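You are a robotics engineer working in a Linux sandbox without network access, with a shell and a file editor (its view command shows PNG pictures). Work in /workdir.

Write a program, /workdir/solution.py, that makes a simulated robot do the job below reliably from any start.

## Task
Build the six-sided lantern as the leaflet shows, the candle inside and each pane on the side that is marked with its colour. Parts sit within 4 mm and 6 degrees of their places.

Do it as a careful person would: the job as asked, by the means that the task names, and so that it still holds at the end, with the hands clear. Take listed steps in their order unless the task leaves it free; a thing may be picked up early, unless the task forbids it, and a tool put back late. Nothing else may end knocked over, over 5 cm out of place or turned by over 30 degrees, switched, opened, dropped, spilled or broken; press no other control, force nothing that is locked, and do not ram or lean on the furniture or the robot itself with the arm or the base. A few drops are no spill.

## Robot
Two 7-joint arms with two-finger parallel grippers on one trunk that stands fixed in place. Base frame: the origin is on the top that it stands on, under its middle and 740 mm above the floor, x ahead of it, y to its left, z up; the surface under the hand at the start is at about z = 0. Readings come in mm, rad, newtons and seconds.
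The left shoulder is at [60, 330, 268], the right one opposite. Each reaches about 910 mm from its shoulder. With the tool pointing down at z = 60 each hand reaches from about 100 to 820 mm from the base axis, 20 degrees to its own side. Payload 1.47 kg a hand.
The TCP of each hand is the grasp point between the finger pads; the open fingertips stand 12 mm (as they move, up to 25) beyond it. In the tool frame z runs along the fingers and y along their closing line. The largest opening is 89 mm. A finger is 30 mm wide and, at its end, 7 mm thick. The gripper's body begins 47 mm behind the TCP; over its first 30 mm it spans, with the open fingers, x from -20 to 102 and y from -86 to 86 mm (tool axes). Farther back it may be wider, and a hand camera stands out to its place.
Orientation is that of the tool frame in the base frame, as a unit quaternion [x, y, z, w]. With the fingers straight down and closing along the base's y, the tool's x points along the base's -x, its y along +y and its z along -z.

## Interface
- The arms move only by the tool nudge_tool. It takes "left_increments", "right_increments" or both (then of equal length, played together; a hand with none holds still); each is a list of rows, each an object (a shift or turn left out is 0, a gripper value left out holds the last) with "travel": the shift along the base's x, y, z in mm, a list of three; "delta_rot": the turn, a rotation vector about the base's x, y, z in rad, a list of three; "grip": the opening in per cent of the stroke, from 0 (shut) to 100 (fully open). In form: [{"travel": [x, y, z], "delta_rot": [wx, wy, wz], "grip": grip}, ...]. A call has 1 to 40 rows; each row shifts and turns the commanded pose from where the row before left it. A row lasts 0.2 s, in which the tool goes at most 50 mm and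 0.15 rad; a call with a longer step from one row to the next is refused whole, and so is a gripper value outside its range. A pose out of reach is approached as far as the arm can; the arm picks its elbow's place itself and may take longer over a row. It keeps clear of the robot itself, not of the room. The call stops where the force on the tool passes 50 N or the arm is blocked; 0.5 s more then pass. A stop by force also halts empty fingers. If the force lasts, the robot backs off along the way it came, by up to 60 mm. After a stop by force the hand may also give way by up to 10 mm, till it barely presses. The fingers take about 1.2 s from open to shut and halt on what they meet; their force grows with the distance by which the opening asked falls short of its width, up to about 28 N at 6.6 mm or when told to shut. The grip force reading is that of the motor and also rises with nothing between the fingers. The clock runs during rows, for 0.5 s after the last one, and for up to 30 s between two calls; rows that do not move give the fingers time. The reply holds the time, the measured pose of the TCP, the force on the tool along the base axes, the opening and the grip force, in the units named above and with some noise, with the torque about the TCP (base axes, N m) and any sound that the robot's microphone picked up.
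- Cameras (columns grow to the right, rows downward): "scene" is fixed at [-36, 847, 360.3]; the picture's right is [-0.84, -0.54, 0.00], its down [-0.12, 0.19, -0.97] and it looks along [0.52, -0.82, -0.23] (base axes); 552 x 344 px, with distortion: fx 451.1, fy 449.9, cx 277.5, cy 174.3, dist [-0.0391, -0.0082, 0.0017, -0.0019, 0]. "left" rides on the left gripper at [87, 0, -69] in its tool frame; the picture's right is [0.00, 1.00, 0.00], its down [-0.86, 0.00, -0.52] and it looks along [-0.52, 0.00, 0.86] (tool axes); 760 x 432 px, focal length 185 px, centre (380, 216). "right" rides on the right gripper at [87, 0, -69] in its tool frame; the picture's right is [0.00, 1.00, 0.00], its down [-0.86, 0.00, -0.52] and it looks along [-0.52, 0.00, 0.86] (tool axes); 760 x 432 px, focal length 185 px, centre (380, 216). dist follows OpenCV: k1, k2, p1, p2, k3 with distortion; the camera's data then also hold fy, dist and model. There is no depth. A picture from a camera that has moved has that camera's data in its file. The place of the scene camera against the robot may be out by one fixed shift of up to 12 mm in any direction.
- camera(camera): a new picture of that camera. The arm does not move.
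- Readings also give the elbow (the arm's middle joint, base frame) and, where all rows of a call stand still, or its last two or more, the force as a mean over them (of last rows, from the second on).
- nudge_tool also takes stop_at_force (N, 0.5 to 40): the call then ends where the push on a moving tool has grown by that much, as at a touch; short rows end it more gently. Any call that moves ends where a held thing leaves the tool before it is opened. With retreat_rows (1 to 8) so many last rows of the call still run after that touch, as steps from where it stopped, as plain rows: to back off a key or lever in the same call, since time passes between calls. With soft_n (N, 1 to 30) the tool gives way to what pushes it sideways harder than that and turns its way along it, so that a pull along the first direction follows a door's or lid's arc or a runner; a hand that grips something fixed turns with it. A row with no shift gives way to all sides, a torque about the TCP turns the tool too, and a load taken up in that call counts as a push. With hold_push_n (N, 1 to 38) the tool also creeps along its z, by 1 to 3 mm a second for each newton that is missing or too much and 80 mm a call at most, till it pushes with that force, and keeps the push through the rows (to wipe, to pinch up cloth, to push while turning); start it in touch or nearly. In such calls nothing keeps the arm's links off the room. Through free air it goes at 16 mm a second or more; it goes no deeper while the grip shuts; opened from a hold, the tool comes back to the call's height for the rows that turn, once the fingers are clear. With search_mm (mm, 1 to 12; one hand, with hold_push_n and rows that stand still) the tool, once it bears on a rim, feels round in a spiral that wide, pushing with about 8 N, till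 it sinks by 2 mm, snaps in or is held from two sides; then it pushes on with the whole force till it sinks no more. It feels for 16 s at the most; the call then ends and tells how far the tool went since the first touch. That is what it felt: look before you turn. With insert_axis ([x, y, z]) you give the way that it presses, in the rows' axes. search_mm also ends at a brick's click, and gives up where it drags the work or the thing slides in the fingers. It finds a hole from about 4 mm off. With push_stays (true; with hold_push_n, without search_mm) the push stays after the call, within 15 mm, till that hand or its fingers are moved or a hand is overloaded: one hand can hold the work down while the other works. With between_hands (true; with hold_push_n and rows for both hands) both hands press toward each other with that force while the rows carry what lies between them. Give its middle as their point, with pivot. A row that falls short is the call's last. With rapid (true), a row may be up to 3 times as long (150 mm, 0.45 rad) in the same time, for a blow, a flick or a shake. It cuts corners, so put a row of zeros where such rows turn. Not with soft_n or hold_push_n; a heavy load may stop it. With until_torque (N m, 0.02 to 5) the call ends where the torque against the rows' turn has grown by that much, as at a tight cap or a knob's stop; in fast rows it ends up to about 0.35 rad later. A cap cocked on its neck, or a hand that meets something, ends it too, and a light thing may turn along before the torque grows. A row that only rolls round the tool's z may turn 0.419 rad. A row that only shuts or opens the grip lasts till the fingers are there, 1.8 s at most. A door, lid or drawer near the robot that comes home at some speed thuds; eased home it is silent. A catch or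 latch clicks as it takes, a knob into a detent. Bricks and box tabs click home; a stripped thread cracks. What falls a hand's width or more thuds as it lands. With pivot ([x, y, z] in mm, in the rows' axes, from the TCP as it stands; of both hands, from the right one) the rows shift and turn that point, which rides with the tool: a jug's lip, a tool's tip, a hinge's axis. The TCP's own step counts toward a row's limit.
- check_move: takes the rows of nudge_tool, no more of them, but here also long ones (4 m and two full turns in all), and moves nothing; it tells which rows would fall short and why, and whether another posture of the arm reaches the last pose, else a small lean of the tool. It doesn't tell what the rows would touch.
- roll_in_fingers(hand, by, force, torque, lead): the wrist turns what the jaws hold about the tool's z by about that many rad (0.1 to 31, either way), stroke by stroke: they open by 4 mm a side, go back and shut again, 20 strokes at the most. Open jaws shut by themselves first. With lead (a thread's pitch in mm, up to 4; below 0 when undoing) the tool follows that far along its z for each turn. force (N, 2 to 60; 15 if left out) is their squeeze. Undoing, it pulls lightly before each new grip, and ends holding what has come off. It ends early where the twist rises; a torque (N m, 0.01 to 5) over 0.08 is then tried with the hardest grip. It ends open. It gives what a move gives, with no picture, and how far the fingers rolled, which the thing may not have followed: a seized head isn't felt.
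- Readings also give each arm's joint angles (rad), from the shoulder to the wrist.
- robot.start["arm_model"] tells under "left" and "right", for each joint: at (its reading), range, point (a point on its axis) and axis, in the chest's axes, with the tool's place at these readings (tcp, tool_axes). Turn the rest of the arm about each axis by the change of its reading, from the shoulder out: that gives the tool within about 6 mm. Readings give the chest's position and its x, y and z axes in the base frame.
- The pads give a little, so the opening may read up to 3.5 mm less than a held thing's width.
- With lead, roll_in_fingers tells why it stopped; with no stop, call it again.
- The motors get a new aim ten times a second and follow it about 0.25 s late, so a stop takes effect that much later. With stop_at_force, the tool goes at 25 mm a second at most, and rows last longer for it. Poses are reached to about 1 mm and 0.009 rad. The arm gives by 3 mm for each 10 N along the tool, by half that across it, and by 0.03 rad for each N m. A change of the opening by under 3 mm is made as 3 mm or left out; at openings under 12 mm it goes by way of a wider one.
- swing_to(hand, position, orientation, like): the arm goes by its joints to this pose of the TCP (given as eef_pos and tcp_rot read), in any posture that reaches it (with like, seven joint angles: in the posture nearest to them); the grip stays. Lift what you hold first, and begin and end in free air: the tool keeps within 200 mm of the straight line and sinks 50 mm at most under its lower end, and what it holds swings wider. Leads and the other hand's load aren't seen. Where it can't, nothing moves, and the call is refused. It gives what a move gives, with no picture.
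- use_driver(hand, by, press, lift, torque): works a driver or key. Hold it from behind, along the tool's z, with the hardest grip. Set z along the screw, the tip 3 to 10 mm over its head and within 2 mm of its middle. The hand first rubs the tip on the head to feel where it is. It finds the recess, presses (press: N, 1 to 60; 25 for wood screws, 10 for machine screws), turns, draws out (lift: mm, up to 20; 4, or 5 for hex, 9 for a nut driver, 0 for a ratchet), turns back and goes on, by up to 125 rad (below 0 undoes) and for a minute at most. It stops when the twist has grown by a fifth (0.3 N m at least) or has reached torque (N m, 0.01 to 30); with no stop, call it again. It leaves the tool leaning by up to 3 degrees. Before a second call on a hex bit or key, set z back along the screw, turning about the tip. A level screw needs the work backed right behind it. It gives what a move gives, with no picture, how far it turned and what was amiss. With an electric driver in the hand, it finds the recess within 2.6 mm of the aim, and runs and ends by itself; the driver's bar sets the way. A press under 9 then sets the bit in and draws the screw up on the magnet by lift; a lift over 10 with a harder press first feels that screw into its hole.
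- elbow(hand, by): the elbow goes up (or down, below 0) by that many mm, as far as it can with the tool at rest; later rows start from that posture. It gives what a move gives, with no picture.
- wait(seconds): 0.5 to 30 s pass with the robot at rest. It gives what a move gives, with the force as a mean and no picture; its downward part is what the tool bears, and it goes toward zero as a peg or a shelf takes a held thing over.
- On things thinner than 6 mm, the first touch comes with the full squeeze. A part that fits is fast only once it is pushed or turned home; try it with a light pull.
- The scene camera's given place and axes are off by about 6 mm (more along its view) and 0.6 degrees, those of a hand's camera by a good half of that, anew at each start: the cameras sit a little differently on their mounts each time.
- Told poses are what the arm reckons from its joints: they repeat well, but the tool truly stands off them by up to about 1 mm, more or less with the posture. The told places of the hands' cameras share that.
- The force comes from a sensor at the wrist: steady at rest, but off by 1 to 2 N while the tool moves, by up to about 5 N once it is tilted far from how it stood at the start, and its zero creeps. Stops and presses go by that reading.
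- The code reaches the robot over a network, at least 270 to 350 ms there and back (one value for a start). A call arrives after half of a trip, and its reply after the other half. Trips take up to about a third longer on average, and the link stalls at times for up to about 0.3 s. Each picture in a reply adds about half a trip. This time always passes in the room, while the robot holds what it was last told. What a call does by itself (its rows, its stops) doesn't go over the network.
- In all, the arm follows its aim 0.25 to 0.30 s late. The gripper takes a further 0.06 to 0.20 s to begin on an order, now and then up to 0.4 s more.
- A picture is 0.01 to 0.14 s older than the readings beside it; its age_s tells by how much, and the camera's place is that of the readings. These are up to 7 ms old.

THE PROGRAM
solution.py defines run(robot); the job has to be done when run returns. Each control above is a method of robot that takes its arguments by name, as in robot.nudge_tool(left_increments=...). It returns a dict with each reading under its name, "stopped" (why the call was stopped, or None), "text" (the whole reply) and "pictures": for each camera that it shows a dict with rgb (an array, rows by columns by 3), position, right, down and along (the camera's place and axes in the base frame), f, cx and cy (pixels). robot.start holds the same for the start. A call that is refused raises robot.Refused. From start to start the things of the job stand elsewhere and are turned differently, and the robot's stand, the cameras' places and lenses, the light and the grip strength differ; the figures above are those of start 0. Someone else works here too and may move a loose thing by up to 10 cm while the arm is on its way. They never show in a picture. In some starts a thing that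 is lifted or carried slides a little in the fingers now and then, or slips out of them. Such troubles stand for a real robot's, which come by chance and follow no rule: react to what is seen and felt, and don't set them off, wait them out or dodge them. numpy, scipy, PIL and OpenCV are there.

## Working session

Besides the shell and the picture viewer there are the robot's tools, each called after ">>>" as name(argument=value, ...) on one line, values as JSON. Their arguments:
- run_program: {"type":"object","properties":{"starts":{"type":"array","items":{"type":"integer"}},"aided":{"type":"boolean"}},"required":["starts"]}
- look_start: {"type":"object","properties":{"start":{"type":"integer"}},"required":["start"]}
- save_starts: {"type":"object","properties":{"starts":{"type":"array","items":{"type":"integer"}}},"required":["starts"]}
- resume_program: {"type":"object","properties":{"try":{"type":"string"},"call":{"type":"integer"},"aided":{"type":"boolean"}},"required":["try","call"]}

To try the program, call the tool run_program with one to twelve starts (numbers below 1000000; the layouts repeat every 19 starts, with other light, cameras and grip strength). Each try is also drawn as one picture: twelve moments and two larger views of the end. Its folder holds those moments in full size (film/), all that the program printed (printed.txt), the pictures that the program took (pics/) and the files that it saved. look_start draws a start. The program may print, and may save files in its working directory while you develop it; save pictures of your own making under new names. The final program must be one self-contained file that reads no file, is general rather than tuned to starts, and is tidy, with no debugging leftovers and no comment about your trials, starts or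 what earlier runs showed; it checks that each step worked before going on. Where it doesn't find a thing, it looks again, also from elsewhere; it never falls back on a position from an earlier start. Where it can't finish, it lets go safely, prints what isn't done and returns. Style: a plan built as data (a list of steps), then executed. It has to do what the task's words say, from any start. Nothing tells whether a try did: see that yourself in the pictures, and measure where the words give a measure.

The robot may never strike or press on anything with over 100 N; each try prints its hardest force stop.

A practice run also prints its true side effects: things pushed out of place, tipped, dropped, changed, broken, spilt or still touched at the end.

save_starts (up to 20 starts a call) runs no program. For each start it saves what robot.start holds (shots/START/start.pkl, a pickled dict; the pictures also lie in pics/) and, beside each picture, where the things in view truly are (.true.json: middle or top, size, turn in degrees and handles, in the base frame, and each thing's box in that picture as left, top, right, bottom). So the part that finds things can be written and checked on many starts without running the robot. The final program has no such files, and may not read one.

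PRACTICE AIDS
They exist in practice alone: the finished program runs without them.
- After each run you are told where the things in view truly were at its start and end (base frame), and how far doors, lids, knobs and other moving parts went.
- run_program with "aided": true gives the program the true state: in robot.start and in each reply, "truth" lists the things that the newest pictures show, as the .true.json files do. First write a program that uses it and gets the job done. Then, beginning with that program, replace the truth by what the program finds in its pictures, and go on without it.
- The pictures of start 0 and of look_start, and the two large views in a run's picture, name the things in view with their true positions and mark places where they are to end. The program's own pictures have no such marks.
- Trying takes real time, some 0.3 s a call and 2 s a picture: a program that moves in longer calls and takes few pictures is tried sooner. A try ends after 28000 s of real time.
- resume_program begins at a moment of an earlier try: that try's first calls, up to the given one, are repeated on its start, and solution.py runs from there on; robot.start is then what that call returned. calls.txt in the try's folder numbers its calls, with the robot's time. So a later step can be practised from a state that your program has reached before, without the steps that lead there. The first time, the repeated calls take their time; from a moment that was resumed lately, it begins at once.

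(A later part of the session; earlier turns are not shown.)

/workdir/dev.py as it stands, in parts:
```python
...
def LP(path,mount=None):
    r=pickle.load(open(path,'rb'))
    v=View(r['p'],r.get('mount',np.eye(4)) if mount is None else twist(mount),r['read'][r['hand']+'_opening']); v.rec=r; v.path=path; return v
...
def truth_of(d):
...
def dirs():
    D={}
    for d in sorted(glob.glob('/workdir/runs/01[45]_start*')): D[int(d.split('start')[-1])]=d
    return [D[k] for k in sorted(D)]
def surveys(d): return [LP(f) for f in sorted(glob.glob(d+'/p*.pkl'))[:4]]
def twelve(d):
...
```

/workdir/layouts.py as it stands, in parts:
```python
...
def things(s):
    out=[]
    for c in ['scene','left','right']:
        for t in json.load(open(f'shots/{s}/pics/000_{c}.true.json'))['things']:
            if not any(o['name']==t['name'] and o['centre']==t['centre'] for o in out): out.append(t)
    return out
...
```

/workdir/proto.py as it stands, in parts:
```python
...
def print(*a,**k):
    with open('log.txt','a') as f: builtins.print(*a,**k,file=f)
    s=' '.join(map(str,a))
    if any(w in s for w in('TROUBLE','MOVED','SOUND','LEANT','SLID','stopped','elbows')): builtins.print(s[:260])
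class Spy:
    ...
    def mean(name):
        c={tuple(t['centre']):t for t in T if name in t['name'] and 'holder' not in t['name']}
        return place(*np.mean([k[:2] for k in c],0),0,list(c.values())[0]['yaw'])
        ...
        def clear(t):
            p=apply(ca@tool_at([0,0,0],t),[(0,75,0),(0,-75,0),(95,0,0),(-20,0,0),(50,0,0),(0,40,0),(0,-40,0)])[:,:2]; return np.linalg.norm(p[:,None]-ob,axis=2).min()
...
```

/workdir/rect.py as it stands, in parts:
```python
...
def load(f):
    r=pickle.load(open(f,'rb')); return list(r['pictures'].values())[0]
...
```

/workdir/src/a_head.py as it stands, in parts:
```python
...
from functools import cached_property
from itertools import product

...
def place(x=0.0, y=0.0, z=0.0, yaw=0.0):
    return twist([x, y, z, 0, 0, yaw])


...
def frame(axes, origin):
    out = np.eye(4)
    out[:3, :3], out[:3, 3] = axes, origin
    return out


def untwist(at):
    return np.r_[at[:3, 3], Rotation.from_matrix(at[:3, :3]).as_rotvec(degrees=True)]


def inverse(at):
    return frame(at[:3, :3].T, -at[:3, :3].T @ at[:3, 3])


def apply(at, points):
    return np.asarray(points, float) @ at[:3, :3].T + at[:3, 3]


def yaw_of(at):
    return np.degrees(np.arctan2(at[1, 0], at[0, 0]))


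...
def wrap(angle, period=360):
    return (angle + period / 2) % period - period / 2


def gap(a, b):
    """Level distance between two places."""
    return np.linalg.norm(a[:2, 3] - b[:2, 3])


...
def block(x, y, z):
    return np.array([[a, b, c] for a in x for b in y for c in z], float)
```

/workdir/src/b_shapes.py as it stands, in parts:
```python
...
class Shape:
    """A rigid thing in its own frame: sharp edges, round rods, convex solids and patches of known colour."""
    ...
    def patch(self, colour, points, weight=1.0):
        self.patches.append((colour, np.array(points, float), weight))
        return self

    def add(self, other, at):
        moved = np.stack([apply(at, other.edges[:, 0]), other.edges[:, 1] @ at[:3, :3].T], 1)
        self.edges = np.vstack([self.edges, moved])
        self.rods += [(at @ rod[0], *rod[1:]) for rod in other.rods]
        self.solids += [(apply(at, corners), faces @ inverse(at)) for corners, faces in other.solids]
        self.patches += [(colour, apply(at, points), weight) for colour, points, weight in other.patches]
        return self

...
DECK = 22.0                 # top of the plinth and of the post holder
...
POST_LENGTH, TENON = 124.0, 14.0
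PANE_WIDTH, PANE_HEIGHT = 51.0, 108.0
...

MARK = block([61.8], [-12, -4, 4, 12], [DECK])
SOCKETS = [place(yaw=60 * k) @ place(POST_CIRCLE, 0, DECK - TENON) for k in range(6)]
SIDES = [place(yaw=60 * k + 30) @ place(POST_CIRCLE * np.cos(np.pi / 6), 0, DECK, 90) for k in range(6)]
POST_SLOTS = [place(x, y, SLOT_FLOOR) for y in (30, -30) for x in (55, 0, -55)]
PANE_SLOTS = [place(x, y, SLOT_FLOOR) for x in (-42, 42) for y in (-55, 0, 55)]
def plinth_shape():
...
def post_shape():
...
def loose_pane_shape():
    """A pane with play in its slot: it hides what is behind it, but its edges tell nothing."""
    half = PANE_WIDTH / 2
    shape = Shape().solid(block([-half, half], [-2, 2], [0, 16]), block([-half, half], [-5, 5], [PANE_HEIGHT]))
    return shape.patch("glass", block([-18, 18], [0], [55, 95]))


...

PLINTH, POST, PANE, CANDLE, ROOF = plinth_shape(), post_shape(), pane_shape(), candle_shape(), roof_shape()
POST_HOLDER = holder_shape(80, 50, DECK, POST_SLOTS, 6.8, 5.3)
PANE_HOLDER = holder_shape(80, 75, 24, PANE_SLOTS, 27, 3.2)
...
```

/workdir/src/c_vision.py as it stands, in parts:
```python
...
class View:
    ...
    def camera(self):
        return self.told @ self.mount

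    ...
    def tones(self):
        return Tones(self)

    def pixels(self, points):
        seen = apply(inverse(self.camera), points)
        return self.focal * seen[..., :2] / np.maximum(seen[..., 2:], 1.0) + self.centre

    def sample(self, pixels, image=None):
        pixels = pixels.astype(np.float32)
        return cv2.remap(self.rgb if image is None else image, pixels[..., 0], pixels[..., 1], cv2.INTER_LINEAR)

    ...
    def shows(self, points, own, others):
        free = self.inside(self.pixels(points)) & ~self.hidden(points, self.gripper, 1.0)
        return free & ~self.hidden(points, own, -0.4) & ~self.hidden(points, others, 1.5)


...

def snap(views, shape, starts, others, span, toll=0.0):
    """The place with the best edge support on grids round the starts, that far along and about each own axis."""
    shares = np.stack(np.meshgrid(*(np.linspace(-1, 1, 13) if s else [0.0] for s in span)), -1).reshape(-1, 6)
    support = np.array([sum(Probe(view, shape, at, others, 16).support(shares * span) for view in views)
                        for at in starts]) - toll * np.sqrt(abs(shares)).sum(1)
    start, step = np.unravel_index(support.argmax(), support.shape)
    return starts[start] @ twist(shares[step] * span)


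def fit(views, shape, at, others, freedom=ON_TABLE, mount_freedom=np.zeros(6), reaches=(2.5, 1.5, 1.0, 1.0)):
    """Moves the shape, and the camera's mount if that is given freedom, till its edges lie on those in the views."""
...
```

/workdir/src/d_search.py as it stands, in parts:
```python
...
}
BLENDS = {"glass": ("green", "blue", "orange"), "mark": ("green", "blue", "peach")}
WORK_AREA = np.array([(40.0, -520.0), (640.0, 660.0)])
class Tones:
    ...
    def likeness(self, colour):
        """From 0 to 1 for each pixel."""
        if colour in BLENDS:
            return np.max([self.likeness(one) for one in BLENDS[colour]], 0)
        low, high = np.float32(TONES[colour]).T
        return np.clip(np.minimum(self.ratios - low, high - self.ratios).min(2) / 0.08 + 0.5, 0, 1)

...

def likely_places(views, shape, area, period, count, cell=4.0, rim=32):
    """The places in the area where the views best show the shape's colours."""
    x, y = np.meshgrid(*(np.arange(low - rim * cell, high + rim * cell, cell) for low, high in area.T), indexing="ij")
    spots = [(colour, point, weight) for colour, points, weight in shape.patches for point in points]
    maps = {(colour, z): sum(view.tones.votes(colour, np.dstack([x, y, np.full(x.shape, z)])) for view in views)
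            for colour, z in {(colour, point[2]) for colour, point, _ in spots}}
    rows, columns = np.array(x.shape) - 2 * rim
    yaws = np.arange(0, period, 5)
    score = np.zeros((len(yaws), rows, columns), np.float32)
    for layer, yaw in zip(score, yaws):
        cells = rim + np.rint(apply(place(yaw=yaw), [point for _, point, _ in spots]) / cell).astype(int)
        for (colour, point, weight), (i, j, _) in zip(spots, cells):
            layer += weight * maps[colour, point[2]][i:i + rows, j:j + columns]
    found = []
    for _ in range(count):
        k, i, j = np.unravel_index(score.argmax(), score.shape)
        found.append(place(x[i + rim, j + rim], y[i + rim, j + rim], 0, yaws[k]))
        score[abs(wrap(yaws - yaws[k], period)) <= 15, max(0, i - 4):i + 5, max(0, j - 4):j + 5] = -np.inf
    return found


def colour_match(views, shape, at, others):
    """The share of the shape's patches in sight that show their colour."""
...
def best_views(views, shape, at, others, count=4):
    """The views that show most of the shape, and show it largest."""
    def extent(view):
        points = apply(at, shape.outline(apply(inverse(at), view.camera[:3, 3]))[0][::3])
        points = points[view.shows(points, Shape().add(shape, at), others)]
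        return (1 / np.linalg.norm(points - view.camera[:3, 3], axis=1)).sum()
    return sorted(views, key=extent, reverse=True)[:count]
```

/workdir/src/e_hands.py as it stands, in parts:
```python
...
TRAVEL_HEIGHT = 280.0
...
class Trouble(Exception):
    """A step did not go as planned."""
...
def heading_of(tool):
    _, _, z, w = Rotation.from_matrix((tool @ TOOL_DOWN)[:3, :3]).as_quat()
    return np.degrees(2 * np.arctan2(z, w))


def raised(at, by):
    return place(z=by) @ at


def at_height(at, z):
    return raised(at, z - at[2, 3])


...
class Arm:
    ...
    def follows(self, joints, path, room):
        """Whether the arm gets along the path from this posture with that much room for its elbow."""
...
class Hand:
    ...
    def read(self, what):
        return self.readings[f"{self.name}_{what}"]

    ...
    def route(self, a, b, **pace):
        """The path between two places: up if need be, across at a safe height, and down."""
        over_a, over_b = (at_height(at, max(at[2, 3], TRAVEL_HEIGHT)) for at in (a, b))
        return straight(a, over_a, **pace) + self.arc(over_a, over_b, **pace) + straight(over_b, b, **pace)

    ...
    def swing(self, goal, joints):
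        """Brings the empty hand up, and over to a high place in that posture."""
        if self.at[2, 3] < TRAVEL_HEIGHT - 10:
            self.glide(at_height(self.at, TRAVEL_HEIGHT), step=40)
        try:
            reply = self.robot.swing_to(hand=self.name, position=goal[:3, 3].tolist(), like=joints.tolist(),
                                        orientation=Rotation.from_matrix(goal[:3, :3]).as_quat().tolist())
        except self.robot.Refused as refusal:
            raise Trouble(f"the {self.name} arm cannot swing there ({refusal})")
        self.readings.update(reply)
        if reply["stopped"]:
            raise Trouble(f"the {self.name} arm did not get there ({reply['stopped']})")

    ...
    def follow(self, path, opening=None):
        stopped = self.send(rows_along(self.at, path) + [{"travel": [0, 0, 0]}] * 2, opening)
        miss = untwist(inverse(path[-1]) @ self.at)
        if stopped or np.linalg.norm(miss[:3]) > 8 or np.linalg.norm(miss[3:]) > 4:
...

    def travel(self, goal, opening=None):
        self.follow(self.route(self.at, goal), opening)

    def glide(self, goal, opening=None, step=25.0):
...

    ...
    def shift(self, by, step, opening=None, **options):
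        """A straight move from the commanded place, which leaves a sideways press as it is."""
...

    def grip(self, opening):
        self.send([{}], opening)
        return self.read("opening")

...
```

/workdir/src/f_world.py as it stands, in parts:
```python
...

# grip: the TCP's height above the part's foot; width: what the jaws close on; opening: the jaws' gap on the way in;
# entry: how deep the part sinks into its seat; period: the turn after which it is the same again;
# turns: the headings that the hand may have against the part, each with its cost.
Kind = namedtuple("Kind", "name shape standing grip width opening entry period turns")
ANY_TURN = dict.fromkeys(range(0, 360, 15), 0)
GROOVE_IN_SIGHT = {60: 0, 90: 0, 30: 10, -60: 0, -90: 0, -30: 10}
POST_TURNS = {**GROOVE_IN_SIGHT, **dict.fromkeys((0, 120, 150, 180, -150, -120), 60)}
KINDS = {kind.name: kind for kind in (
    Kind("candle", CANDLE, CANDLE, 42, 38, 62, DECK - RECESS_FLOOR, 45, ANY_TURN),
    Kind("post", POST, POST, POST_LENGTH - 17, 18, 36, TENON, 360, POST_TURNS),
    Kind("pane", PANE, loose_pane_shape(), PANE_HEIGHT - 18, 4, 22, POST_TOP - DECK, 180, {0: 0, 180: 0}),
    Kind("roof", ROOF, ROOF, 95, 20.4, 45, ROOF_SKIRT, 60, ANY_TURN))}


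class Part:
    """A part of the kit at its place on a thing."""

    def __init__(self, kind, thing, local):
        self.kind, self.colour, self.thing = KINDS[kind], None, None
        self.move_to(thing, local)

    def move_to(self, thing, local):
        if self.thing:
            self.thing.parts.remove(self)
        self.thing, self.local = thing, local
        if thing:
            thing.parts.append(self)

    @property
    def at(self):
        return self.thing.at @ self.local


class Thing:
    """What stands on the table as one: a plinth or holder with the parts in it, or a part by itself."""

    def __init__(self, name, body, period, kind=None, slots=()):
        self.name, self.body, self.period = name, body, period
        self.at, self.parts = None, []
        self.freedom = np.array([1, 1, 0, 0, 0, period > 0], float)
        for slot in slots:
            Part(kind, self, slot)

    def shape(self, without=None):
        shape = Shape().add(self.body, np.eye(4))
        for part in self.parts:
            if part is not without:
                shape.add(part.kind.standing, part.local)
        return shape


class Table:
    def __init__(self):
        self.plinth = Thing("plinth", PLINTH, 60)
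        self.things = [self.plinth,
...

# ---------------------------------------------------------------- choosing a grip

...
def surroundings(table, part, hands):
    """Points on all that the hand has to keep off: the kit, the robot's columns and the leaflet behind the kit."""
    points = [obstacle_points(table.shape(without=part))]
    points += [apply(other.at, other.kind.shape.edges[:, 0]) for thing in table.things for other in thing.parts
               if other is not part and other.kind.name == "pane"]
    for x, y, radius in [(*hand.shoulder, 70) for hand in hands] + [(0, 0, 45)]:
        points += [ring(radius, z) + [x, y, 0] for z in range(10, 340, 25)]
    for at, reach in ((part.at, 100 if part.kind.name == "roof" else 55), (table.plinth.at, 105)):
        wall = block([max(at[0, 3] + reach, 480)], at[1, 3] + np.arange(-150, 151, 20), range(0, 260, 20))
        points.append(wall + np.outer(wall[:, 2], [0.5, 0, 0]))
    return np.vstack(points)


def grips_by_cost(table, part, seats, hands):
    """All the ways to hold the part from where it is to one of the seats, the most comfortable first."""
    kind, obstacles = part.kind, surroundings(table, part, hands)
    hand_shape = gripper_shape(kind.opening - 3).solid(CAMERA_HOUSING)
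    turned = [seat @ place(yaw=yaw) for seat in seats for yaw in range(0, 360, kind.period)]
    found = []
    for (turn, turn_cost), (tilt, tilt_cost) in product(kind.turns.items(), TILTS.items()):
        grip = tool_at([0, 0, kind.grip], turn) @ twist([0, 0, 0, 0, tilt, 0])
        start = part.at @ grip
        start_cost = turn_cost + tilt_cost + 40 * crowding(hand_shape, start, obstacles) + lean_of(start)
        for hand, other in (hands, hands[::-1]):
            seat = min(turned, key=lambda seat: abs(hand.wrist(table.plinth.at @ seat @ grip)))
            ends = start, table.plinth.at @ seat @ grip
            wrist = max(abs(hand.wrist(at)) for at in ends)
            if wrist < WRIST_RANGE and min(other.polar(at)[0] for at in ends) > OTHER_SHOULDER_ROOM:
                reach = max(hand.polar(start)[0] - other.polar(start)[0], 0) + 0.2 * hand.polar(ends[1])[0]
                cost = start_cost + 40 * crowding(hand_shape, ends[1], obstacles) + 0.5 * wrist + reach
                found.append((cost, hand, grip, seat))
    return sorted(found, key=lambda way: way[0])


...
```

```bash
cd /workdir && df -h . | tail -1 && du -sh runs && python - <<'E'
s=open('src/d_search.py').read()
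s=s.replace("def likely_places(views, shape, area, period, count, cell=4.0, rim=32):","def likely_places(views, shape, area, yaws, count=6, cell=4.0, rim=32):")
s=s.replace("    yaws = np.arange(0, period, 5)\n","")
s=s.replace("score[abs(wrap(yaws - yaws[k], period)) <= 15, max(0, i - 4):i + 5, max(0, j - 4):j + 5] = -np.inf","score[abs(yaws - yaws[k]) <= 15, max(0, i - 4):i + 5, max(0, j - 4):j + 5] = -np.inf")
s+='''

def colour_votes(views, colours, points, others):
    """For each colour, the share of the points in sight that show it."""
    votes = [[view.tones.votes(colour, points[None])[0][view.shows(points, Shape(), others)] for view in views]
             for colour in colours]
    return np.array([(np.hstack(some) + 1).sum() / max(2, 2 * len(np.hstack(some))) for some in votes])


def two_of_each(votes):
    """Gives six things two of each colour by their votes; None if another way to do so is nearly as good."""
    orders = sorted(set(permutations([0, 0, 1, 1, 2, 2])), key=lambda order: -votes[range(6), order].sum())
    if votes[range(6), orders[0]].sum() - votes[range(6), orders[1]].sum() < 0.3:
        return None
    return [COLOURS[k] for k in orders[0]]


def fit_in_hand(view, part, held, others):
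    """The part's place in the tool frame, after any slide or twist in the fingers, or None if it is not seen there."""
    shape, up = Shape().add(part.kind.shape, held), (view.tool @ held)[:3, 2]
    if part.colour:
        slides = np.arange(-34, 6, 0.5)
        strip = apply(view.tool @ held, block(np.arange(-24.5, 25), [0], [PANE_HEIGHT]))
        strip = strip[np.argsort(np.linalg.norm(strip - view.camera[:3, 3], axis=1))]
        line = np.vstack([strip, strip + strip[-1] - strip[0]]) + slides[:, None, None] * up
        votes = np.max([view.tones.votes(part.colour, line + y * view.tool[:3, 1]) for y in (-1, 0, 1)], 0)
        merit = votes[:, :len(strip)].mean(1) - votes[:, len(strip):].mean(1)
        if merit.max() < 0.6:
            return None
        at = frame(view.tool[:3, :3], view.tool[:3, 3] + slides[merit.argmax()] * up)
        found = fit([view], shape, at, others, np.array([0, 1, 0, 0.3, 0, 0]), reaches=(1.5, 1, 1))
    else:
        twists = part.kind.name == "roof" or wrap(15 * round(heading_of(inverse(held)) / 15)) in GROOVE_IN_SIGHT
        starts = [frame(view.tool[:3, :3], view.tool[:3, 3] + slide * up) for slide in range(0, -33, -4)]
        at = snap([view], shape, starts, others, [0, 1.5, 2, 0, 0, 0], start_toll=0.4)
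        at = snap([view], shape, [at], others, [0, 0, 1.5, 0, 3, 9 * twists], toll=3)
        found = fit([view], shape, at, others, np.array([0.5, 1, 3, 0.3, 0.3, 3 * twists]), reaches=(1.5, 1, 1))
    return inverse(view.tool) @ found.at @ held if found.share > 0.45 else None
'''
s=s.replace('BLENDS = {','COLOURS = ("blue", "green", "orange")\nMARK_TONES = ("blue", "green", "peach")\nBLENDS = {').replace('{"glass": ("green", "blue", "orange"), "mark": ("green", "blue", "peach")}','{"glass": COLOURS, "mark": MARK_TONES}')
open('src/d_search.py','w').write(s)
s=open('src/c_vision.py').read()
s=s.replace("others, span, toll=0.0):","others, span, toll=0.0, start_toll=0.0):")
s=s.replace('''                        for at in starts]) - toll * np.sqrt(abs(shares)).sum(1)
''','''                        - start_toll * k for k, at in enumerate(starts)]) - toll * np.sqrt(abs(shares)).sum(1)
''')
open('src/c_vision.py','w').write(s)
s=open('src/a_head.py').read()
s=s.replace("from itertools import product","from itertools import permutations, product")
open('src/a_head.py','w').write(s)
E
cat > t11.py <<'E'
exec(open('dev.py').read())
D=pickle.load(open('held.pkl','rb'))
K=sys.argv[1]; kind={'votive':'candle'}.get(K,K); DEP=KINDS[kind].grip; S=KINDS[kind].shape
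def nominal(c):
    h0=c['held'].copy(); h0[:3,3]-=apply(h0,[0,0,DEP])*[1,1,0]; return h0
E=[];n=0
for c in D:
    if c['kind']!=K: continue
    h0=nominal(c); R=[]; part=Part(kind,None,None); part.colour=c['pics'][0]['name'].split()[0] if K=='pane' else None
    for r in c['pics'][1:3]:
        v=LP(r['f']); h=fit_in_hand(v,part,h0,Shape())
        if h is None: print(r['f'][14:-4],'NONE'); continue
        d=untwist(inverse(h0)@h); foot=h[:3,3]-h0[:3,3]
        dz=r['centre'][2]-c['pics'][0]['centre'][2]; dy=wrap(r['yaw']-c['pics'][0]['yaw'])
        R.append([*foot,d[5],d[5]-dy,foot[2]-dz,np.hypot(*d[3:5])])
        if (abs(d[5]-dy)>2.2 and K!='votive') or abs(foot[2]-dz)>3 or abs(foot[0])>2.2:
            n+=1
            if n<12: print(r['f'][14:-4],r['tag'],round(c['pics'][0]['yaw']),'foot',foot,'yaw %.1f/%.1f dz %.1f'%(d[5],dy,dz),d[3:5].round(1))
    if len(R)==2: E.append(R)
E=np.array(E); mad=lambda a:np.percentile(abs(a),[50,90],axis=0)
print(n,len(E),np.median(E[:,0],0),mad(E[:,0]-np.median(E[:,0],0)),'mid-hi',mad(E[:,1]-E[:,0])[1],sep='\n')
E
for k in post pane votive roof; do echo == $k; python t11.py $k; done
```

```text
/dev/vda        252G  3.8G   78G   5% /
2.3G	runs
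== post
014_start1/p173 place_hi 120 foot [-2.26  0.52  2.62] yaw -0.0/2.9 dz 3.0 [-1.3  0.8]
014_start1/p175 place_mid 120 foot [-1.36  0.47  2.58] yaw -0.0/2.7 dz 2.5 [-0.9  0.6]
015_start12/p096 place_hi 119 foot [-1.12 -0.25  0.74] yaw 0.0/2.7 dz 1.2 [-0.5  0.2]
015_start12/p098 place_mid 119 foot [-0.95 -0.35  0.66] yaw 0.0/2.6 dz 1.5 [-0.4  0.2]
015_start14/p080 place_mid 90 foot [-2.49 -0.46 -0.36] yaw 1.0/0.4 dz -0.2 [-1.1  0. ]
015_start3/p127 place_hi 120 foot [ 0.3  -0.01 24.45] yaw 0.0/6.1 dz 24.7 [0.2 0.3]
015_start3/p129 place_mid 120 foot [ 0.43  0.03 24.47] yaw 0.0/6.1 dz 24.6 [0.3 0.2]
015_start9/p123 place_hi 120 foot [-0.48 -0.03  0.83] yaw -0.0/2.5 dz 1.8 [-0.1  0.1]
015_start9/p125 place_mid 120 foot [-0.38 -0.1   0.82] yaw -0.0/3.0 dz 2.1 [-0.   0.1]
9
85
[-0.38 -0.03 -0.84 -0.   -0.09 -0.76  0.21]
[[0.24 0.21 0.25 0.02 0.35 0.29 0.13]
 [0.81 0.54 0.68 0.68 1.21 0.67 0.42]]
mid-hi
[1.09 0.18 0.2  0.25 0.57 0.74 0.43]
== pane
014_start1/p299 NONE
014_start1/p301 NONE
014_start1/p330 place_hi 180 foot [ 0.   -0.51  3.  ] yaw -0.0/0.1 dz -0.3 [0.1 0. ]
014_start1/p332 place_mid 180 foot [ 0.   -0.05  3.  ] yaw 0.0/0.6 dz -0.4 [-0.2 -0. ]
014_start2/p260 place_hi 0 foot [-0.01  0.18  5.  ] yaw -0.0/0.1 dz -0.4 [0.1 0. ]
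014_start2/p262 place_mid 0 foot [-0.01  0.22  5.  ] yaw -0.0/0.6 dz -0.1 [0.2 0. ]
014_start4/p224 place_hi 0 foot [ 3.4  -0.12 18.69] yaw -0.0/-0.6 dz 19.3 [-0.1  0. ]
014_start4/p226 place_mid 0 foot [ 3.4  -0.1  18.69] yaw -0.0/-0.6 dz 19.7 [-0.1  0. ]
014_start4/p252 place_hi 0 foot [0.03 0.55 5.  ] yaw 0.0/-0.5 dz 0.5 [ 0.1 -0. ]
014_start4/p254 place_mid 0 foot [0.03 0.52 5.  ] yaw 0.0/-0.5 dz 0.0 [ 0. -0.]
014_start4/p281 place_hi 0 foot [0.   0.17 3.  ] yaw 0.0/0.3 dz -0.6 [0.2 0. ]
014_start4/p357 place_hi 0 foot [-0.01  0.33  4.  ] yaw -0.0/-0.1 dz 0.5 [0.2 0. ]
014_start4/p359 place_mid 0 foot [-0.01  0.33  4.  ] yaw -0.0/0.1 dz -0.1 [0.3 0. ]
015_start6/p264 NONE
015_start6/p266 NONE
015_start6/p286 NONE
015_start6/p288 NONE
76
57
[ 0.01 -0.02  5.5   0.   -0.12  5.24  0.11]
[[0.01 0.19 2.   0.   0.31 2.78 0.05]
 [0.04 0.59 5.5  0.   0.73 5.66 0.16]]
mid-hi
[0.   0.17 0.   0.   0.52 0.64 0.1 ]
== votive
014_start5/p042 place_hi 105 foot [ 2.3  -0.2  -1.84] yaw -0.0/-3.4 dz 1.0 [ 2.9 -0.7]
014_start5/p044 place_mid 105 foot [ 2.39 -0.33 -1.59] yaw 0.0/-3.4 dz 0.7 [ 3.  -0.8]
2
17
[ 0.2  -0.09 -1.29 -0.   -0.03 -1.49  0.07]
[[0.3  0.17 0.16 0.   0.37 0.29 0.03]
 [1.29 0.48 0.56 0.02 1.83 0.7  1.99]]
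mid-hi
[0.63 0.13 0.29 0.03 0.53 0.81 1.2 ]
== roof
0
9
[ 0.1  -0.04 -1.04 -0.18  0.05 -0.89  0.1 ]
[[0.28 0.08 0.24 0.19 0.13 0.4  0.06]
 [0.74 0.22 1.45 0.73 0.34 0.79 0.33]]
mid-hi
[0.19 0.18 0.32 0.21 0.44 0.72 0.07]
```

```bash
cd /workdir && python - <<'E'
s=open('src/d_search.py').read()
s=s.replace('''        votes = np.max([view.tones.votes(part.colour, line + y * view.tool[:3, 1]) for y in (-1, 0, 1)], 0)
''','''        likeness = view.tones.likeness(part.colour)
        votes = np.max([view.sample(view.pixels(line + y * view.tool[:3, 1]), likeness) for y in (-1, 0, 1)], 0)
''').replace("merit.max() < 0.6","merit.max() < 0.3")
s=s.replace("[0, 0, 1.5, 0, 3, 9 * twists], toll=3)","[0, 0, 1.5, 0, 3 * (part.kind.name != \"candle\"), 9 * twists], toll=3)")
open('src/d_search.py','w').write(s)
E
for k in pane votive; do echo == $k; python t11.py $k; done
```

```text
== pane
014_start2/p260 place_hi 0 foot [ 0.01  0.13 -4.  ] yaw -0.0/0.1 dz -0.4 [0.1 0. ]
014_start2/p262 place_mid 0 foot [ 0.01  0.15 -4.  ] yaw -0.0/0.6 dz -0.1 [0.1 0. ]
014_start4/p224 place_hi 0 foot [ 3.4  -0.12 18.69] yaw -0.0/-0.6 dz 19.3 [-0.1  0. ]
014_start4/p226 place_mid 0 foot [ 3.4  -0.1  18.69] yaw -0.0/-0.6 dz 19.7 [-0.1  0. ]
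015_start6/p241 place_mid -180 foot [0.   0.08 4.  ] yaw 0.0/-0.8 dz 0.0 [-0.1  0. ]
015_start9/p233 place_mid 0 foot [-0.01 -0.21  2.  ] yaw 0.0/0.4 dz 10.1 [-0.1 -0. ]
6
60
[-0.   -0.01 -0.23  0.   -0.05 -0.47  0.12]
[[0.   0.21 0.27 0.   0.3  0.42 0.05]
 [0.03 0.57 3.29 0.   0.69 1.08 0.11]]
mid-hi
[0.   0.18 0.5  0.   0.52 0.69 0.08]
== votive
0
17
[ 0.2  -0.09 -1.19 -0.   -0.03 -1.44  0.07]
[[0.27 0.17 0.16 0.   0.37 0.28 0.02]
 [0.47 0.48 0.56 0.04 1.83 0.56 0.1 ]]
mid-hi
[0.27 0.12 0.17 0.02 0.54 0.77 0.11]
```

```bash
cd /workdir && python - <<'E'
s=open('src/e_hands.py').read()
s=s.replace('''    def travel(self, goal, opening=None):
        self.follow(self.route(self.at, goal), opening)
''','''    def manages(self, path):
        return self.arm.follows(np.array(self.read("joint angles")), path, self.elbow_room + 300)

    def travel(self, goal):
        path = self.route(self.at, goal)
        if not self.manages(path):
            raise Trouble(f"the {self.name} arm cannot get there with this grip")
        self.follow(path)

    def rise(self, step=40.0):
        if self.at[2, 3] < TRAVEL_HEIGHT - 10:
            self.glide(at_height(self.at, TRAVEL_HEIGHT), step=step)
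''')
s=s.replace('''        if self.at[2, 3] < TRAVEL_HEIGHT - 10:
            self.glide(at_height(self.at, TRAVEL_HEIGHT), step=40)
        try:''','''        self.rise()
        try:''')
s=s.replace('''    def grip(self, opening):''','''    def feel_down(self, by, step, force, **options):
        """Goes down by that much or till it touches, and tells whether it touched."""
        return by > 0.2 and self.shift([0, 0, -by], step, stop_at_force=force, **options) is not None

    def lower(self, goal, guarded):
        """Comes down to the goal, feeling its way over the last stretch; tells whether it got there untouched."""
        self.glide(raised(goal, np.clip(self.at[2, 3] - goal[2, 3], 0, guarded)))
        return not self.feel_down(self.at[2, 3] - goal[2, 3], 5, 5)

    def grip(self, opening):''')
open('src/e_hands.py','w').write(s)

s=open('src/f_world.py').read()
a=s.index('# grip: the TCP'); b=s.index('class Part:')
s=s[:a]+'''# grip: the TCP's height above the part's foot; width: what the jaws close on; opening: the jaws' gap on the way in;
# period: the turn after which the part is the same again; turns: the headings that the hand may have against it,
# each with its cost; tries: the shifts (along and across the hand) and turns with which it is offered to its seat.
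Kind = namedtuple("Kind", "name shape standing grip width opening period turns tries")
ANY_TURN = dict.fromkeys(range(0, 360, 15), 0)
GROOVE_IN_SIGHT = {60: 0, 90: 0, 30: 10, -60: 0, -90: 0, -30: 10}
POST_TURNS = {**GROOVE_IN_SIGHT, **dict.fromkeys((0, 120, 150, 180, -150, -120), 60)}


def both_ways(*offsets):
    return [(0, 0, 0)] + [tuple(sign * value for value in offset) for offset in offsets for sign in (1, -1)]


SHIFTS = both_ways((1.2, 0, 0), (0, 1.2, 0), (2.5, 0, 0), (0, 2.5, 0), (4, 0, 0))
TWISTS = both_ways((0, 0, 4), (2.5, 0, 0), (0, 0, 8), (2.5, 0, 4), (2.5, 0, -4), (0, 0, 12), (0, 2, 0), (5, 0, 0))
KINDS = {kind.name: kind for kind in (
    Kind("candle", CANDLE, CANDLE, 42, 38, 62, 45, ANY_TURN, SHIFTS),
    Kind("post", POST, POST, POST_LENGTH - 17, 18, 36, 360, POST_TURNS, TWISTS),
    Kind("pane", PANE, loose_pane_shape(), PANE_HEIGHT - 18, 4, 22, 180, {0: 0, 180: 0}, SHIFTS),
    Kind("roof", ROOF, ROOF, 95, 20.4, 45, 60, ANY_TURN, SHIFTS))}

# A place for a part on a thing, and how far the part sinks into it.
Seat = namedtuple("Seat", "thing local depth")


'''+s[b:]
a=s.index('class Part:'); b=s.index('# ---------------------------------------------------------------- choosing a grip')
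s=s[:a]+'''class Part:
    """A part of the kit. It lies at its local place on a thing, or is on its way."""

    def __init__(self, kind, home):
        self.kind, self.home = KINDS[kind], home
        self.colour, self.thing, self.local = None, None, None
        self.fitted, self.failures = False, 0
        self.move_to(home.thing, home.local)

    def move_to(self, thing, local=None):
        if self.thing:
            self.thing.parts.remove(self)
        self.thing, self.local = thing, local
        if thing:
            thing.parts.append(self)

    @property
    def at(self):
        return self.thing.at @ self.local


class Thing:
    """What stands on the table as one: a plinth or holder with the parts in it, or a part by itself."""

    def __init__(self, name, body, period):
        self.name, self.body, self.period = name, body, period
        self.at, self.parts = None, []
        self.freedom = np.array([1, 1, 0, 0, 0, period > 0], float)
        self.least_share = 0.6 if period else 0.45

    def shape(self, without=None):
        shape = Shape().add(self.body, np.eye(4))
        for part in self.parts:
            if part is not without:
                shape.add(part.kind.standing, part.local)
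        return shape


class Table:
    def __init__(self):
        self.plinth = Thing("plinth", plinth_shape(), 60)
        self.things, self.parts, self.marks = [self.plinth], [], None
        for thing, kind, slots, depth in ((Thing("roof", Shape(), 60), "roof", [np.eye(4)], 0),
                                          (Thing("post holder", POST_HOLDER, 180), "post", POST_SLOTS, TENON),
                                          (Thing("pane holder", PANE_HOLDER, 180), "pane", PANE_SLOTS, 16),
                                          (Thing("candle", Shape(), 0), "candle", [np.eye(4)], 0)):
            self.things.append(thing)
            self.parts += [Part(kind, Seat(thing, slot, depth)) for slot in slots]

    def shape(self, without=None):
        """All that has been found, in the base frame, but for one thing or part."""
        shape = Shape()
        for thing in self.things:
            if thing.at is not None and thing is not without:
                shape.add(thing.shape(without), thing.at)
        return shape

    def spare(self, kind, colour=None):
        """The parts of that kind and colour which lie at hand and are not yet in the lantern."""
        return [part for part in self.parts if part.thing and not part.fitted
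                and part.kind.name == kind and colour in (None, part.colour)]

    def free_seats(self, step):
        """The step's seats that are still empty; of the sides, the one with its mark next to the last part."""
        fitted = [part for part in self.plinth.parts if part.fitted]
        places = [at for k, at in enumerate(step.seats) if not step.colour or self.marks[k] == step.colour]
        places = [at for at in places if all(part.kind.name != step.kind or gap(part.local, at) > 5 for part in fitted)]
        if step.colour:
            places = [min(places, key=lambda at: gap(at, fitted[-1].local))]
        return [Seat(self.plinth, at, step.depth) for at in places]

    def search(self, views, thing, near=False, together=4):
        """The best fit of a thing to the views, anywhere or near its last place; None if none is good."""
        shape, others = thing.shape(), self.shape(without=thing)
        area, yaws = WORK_AREA, np.arange(0, max(thing.period, 5), 5)
        if near:
            area = thing.at[:2, 3] + np.array([[-140], [140]])
            yaws = yaw_of(thing.at) + (np.arange(-45, 46, 5) if thing.period else yaws)
        found = []
        for at in likely_places(views, shape, area, yaws):
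            best = best_views(views, shape, at, others, together)
            one = fit(best, shape, snap(best, shape, [at], others, 8 * thing.freedom), others, 20 * thing.freedom)
            if one.share > thing.least_share + 0.05 and one.count >= 30:
                found.append((one.share + colour_match(best, shape, one.at, others), one))
        return max(found, key=lambda pair: pair[0])[1] if found else None

    def track(self, view, thing, load):
        """Brings a thing's place up to date from one view, and tells whether it was seen."""
        shape, others = thing.shape(), self.shape(without=thing).add(load, view.tool)
        found = fit([view], shape, snap([view], shape, [thing.at], others, 7 * thing.freedom, toll=2), others,
                    4 * thing.freedom)
        if found.share > thing.least_share and found.count >= 15:
            thing.at = found.at
        return thing.at is found.at

    def read_colours(self, views):
        """Reads the colours of the plinth's marks and of the panes, and tells whether they are all clear."""
        panes = self.spare("pane")
        marks = [apply(self.plinth.at @ place(yaw=60 * k + 30), MARK) for k in range(6)]
        self.marks = two_of_each(np.array([colour_votes(views, MARK_TONES, points, self.shape(without=self.plinth))
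                                           for points in marks]))
        colours = two_of_each(np.array([colour_votes(views, COLOURS, apply(pane.at, PANE_FACE), self.shape(without=pane))
                                        for pane in panes]))
        if not (self.marks and colours):
            return False
        for k, (pane, colour) in enumerate(zip(panes, colours)):
            pane.colour = colour
            self.plinth.body.patch(MARK_TONES[COLOURS.index(self.marks[k])], apply(place(yaw=60 * k + 30), MARK))
        return True


'''+s[b:]
s=s.replace("turned = [seat @ place(yaw=yaw) for seat in seats","turned = [seat._replace(local=seat.local @ place(yaw=yaw)) for seat in seats")
s=s.replace("table.plinth.at @ seat @ grip","seat.thing.at @ seat.local @ grip")
s=s.replace('''    points += [apply(other.at, other.kind.shape.edges[:, 0]) for thing in table.things for other in thing.parts
               if other is not part and other.kind.name == "pane"]''','''    points += [apply(other.at, PANE.edges[:, 0]) for other in table.parts
               if other.thing and other.colour and other is not part]''')
open('src/f_world.py','w').write(s)
s=open('src/b_shapes.py').read()
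s=s.replace("MARK = block([61.8], [-12, -4, 4, 12], [DECK])\n","MARK = block([61.8], [-12, -4, 4, 12], [DECK])\nPANE_FACE = block([-18, -6, 6, 18], [0], [55, 70, 85, 100])\n")
s=s.replace("PLINTH, POST, PANE, CANDLE, ROOF = plinth_shape(), post_shape()","POST, PANE, CANDLE, ROOF = post_shape()")
open('src/b_shapes.py','w').write(s)
E
echo "PLINTH=plinth_shape()" >> dev.py
cat > t14.py <<'E'
exec(open('dev.py').read())
import time
for d in dirs()[int(sys.argv[1])::2]:
    W=truth_of(d); V=twelve(d); out=d[-7:]; t=time.time(); T=Table()
    f=T.search(surveys(d),T.plinth,together=1); out+=' raw %.0f %.2f'%(gap(f.at,W['plinth']),f.share) if f else ' rawNONE'
    for th,k in zip(T.things,('plinth','roof','posts','panes','candle')):
        f=T.search(V,th)
        if not f: out+=f' | {k} NONE'; continue
        th.at=f.at; out+=' | %s %.1f %.1f s%.2f'%(k[:3],gap(f.at,W[k]),wrap(yaw_of(f.at)-yaw_of(W[k]),th.period or 1),f.share)
    old=two_of_each; M=[]
    def two_of_each(v):
        o=sorted(v[range(6),o].sum() for o in set(permutations([0,0,1,1,2,2]))); M.append(o[-1]-o[-2]); return old(v)
    ok=T.read_colours(V); two_of_each=old
    tr=lambda at,lst,base:''.join(c[0] for c in [lst[min(range(6),key=lambda k:gap(at@base[k],p))] for p in [W[w]@b for b in base]])
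    w='plinth'; a=tr(T.plinth.at,T.marks,SIDES); w='panes'; b=tr(T.things[3].at,[p.colour or '?' for p in T.spare('pane')],PANE_SLOTS)
    print(out,a,b,np.round(M,2),'%.0fs'%(time.time()-t),flush=True)
E
(python t14.py 0 > o1.txt 2>&1 &) ; python t14.py 1 > o2.txt 2>&1; sleep 10; cat o1.txt o2.txt
```

```text
_start1 raw 3 0.89 | pli 0.6 0.3 s0.85 | roo 1.9 0.8 s0.94 | posts NONE | pan 0.8 -0.2 s0.90 | can 0.4 -0.0 s0.77 ogbogb oggbbo [1.33 1.27] 13s
_start3 raw 5 0.88 | pli 1.0 -0.0 s0.89 | roo 0.8 -0.7 s0.87 | pos 0.5 -0.3 s0.71 | pan 2.3 0.4 s0.92 | can 1.1 0.0 s0.83 ogbogb oggbbo [1.06 1.25] 13s
_start5 raw 6 0.91 | pli 1.4 -0.1 s0.80 | roo 1.5 -0.1 s0.92 | pos 1.6 -0.1 s0.70 | pan 0.4 -0.5 s0.80 | can 1.0 0.0 s0.72 ogbogb oggbbo [1.32 1.27] 12s
_start7 raw 6 0.85 | pli 2.0 0.4 s0.86 | roo 2.6 0.4 s0.67 | pos 3.1 0.4 s0.69 | pan 1.1 0.5 s0.82 | can 3.1 0.0 s0.81 ogbogb oggbbo [1.44 1.31] 13s
start10 raw 4 0.84 | pli 1.3 -0.4 s0.77 | roo 3.2 -1.1 s0.93 | pos 3.5 -1.0 s0.71 | pan 2.3 -0.8 s0.90 | can 2.6 0.0 s0.84 ogbogb oggbbo [1.4  1.11] 12s
start12 raw 4 0.90 | pli 1.0 0.7 s0.80 | roo 2.0 -0.0 s0.66 | pos 1.9 0.5 s0.77 | pan 3.1 0.4 s0.82 | can 1.1 0.0 s0.84 ogbogb oggbbo [1.48 1.  ] 12s
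start14 raw 1 0.94 | pli 1.0 0.4 s0.88 | roo 0.9 0.2 s0.92 | pos 1.1 -0.1 s0.69 | pan 1.2 -0.5 s0.91 | can 1.4 0.0 s0.75 ogbogb oggbbo [1.33 1.2 ] 12s
start16 raw 4 0.91 | pli 1.1 0.3 s0.88 | roo 0.5 -0.0 s0.91 | pos 0.8 0.4 s0.73 | pan 2.0 -0.1 s0.89 | can 0.8 0.0 s0.88 ogbogb oggbbo [1.32 1.11] 13s
_start2 raw 4 0.93 | pli 1.2 -0.4 s0.94 | roo 0.8 0.2 s0.96 | pos 1.1 -0.3 s0.74 | pan 1.4 0.4 s0.96 | can 0.8 0.0 s0.93 ogbogb oggbbo [1.49 1.17] 13s
_start4 raw 5 0.91 | pli 0.6 0.4 s0.84 | roo 0.5 -0.3 s0.78 | posts NONE | pan 1.4 -0.1 s0.86 | can 1.4 0.0 s0.66 ogbogb oggbbo [1.08 0.86] 11s
_start6 raw 7 0.93 | pli 1.6 -0.1 s0.80 | roo 1.7 -0.5 s0.87 | posts NONE | pan 1.6 0.0 s0.80 | can 2.2 0.0 s0.79 ogbogb oggbbo [1.08 0.57] 13s
_start9 raw 2 0.94 | pli 1.3 0.0 s0.82 | roo 0.9 -0.3 s0.86 | posts NONE | pan 1.8 -0.0 s0.87 | can 3.0 0.0 s0.74 ogbogb oggbbo [1.3  1.04] 12s
start11 raw 5 0.95 | pli 1.1 0.1 s0.83 | roo 1.0 -0.4 s0.80 | posts NONE | pan 0.4 0.1 s0.89 | can 1.6 0.0 s0.82 ogbogb oggbbo [1.29 1.18] 13s
start13 raw 4 0.91 | pli 1.5 -0.1 s0.88 | roo 2.1 -0.0 s0.87 | posts NONE | pan 1.4 -0.4 s0.90 | can 3.3 0.0 s0.76 ogbogb oggbbo [1.38 1.31] 12s
start15 raw 6 0.87 | pli 0.4 -0.0 s0.84 | roo 0.9 -0.2 s0.79 | pos 1.1 0.0 s0.68 | pan 1.0 0.1 s0.91 | can 0.9 0.0 s0.85 ogbogb oggbbo [1.13 1.39] 13s
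start17 raw 5 0.91 | pli 0.6 -0.1 s0.79 | roo 2.2 -0.0 s0.82 | pos 0.9 -0.1 s0.72 | pan 2.7 0.3 s0.90 | can 1.8 -0.0 s0.77 ogbogb oggbbo [1.25 0.9 ] 12s
```

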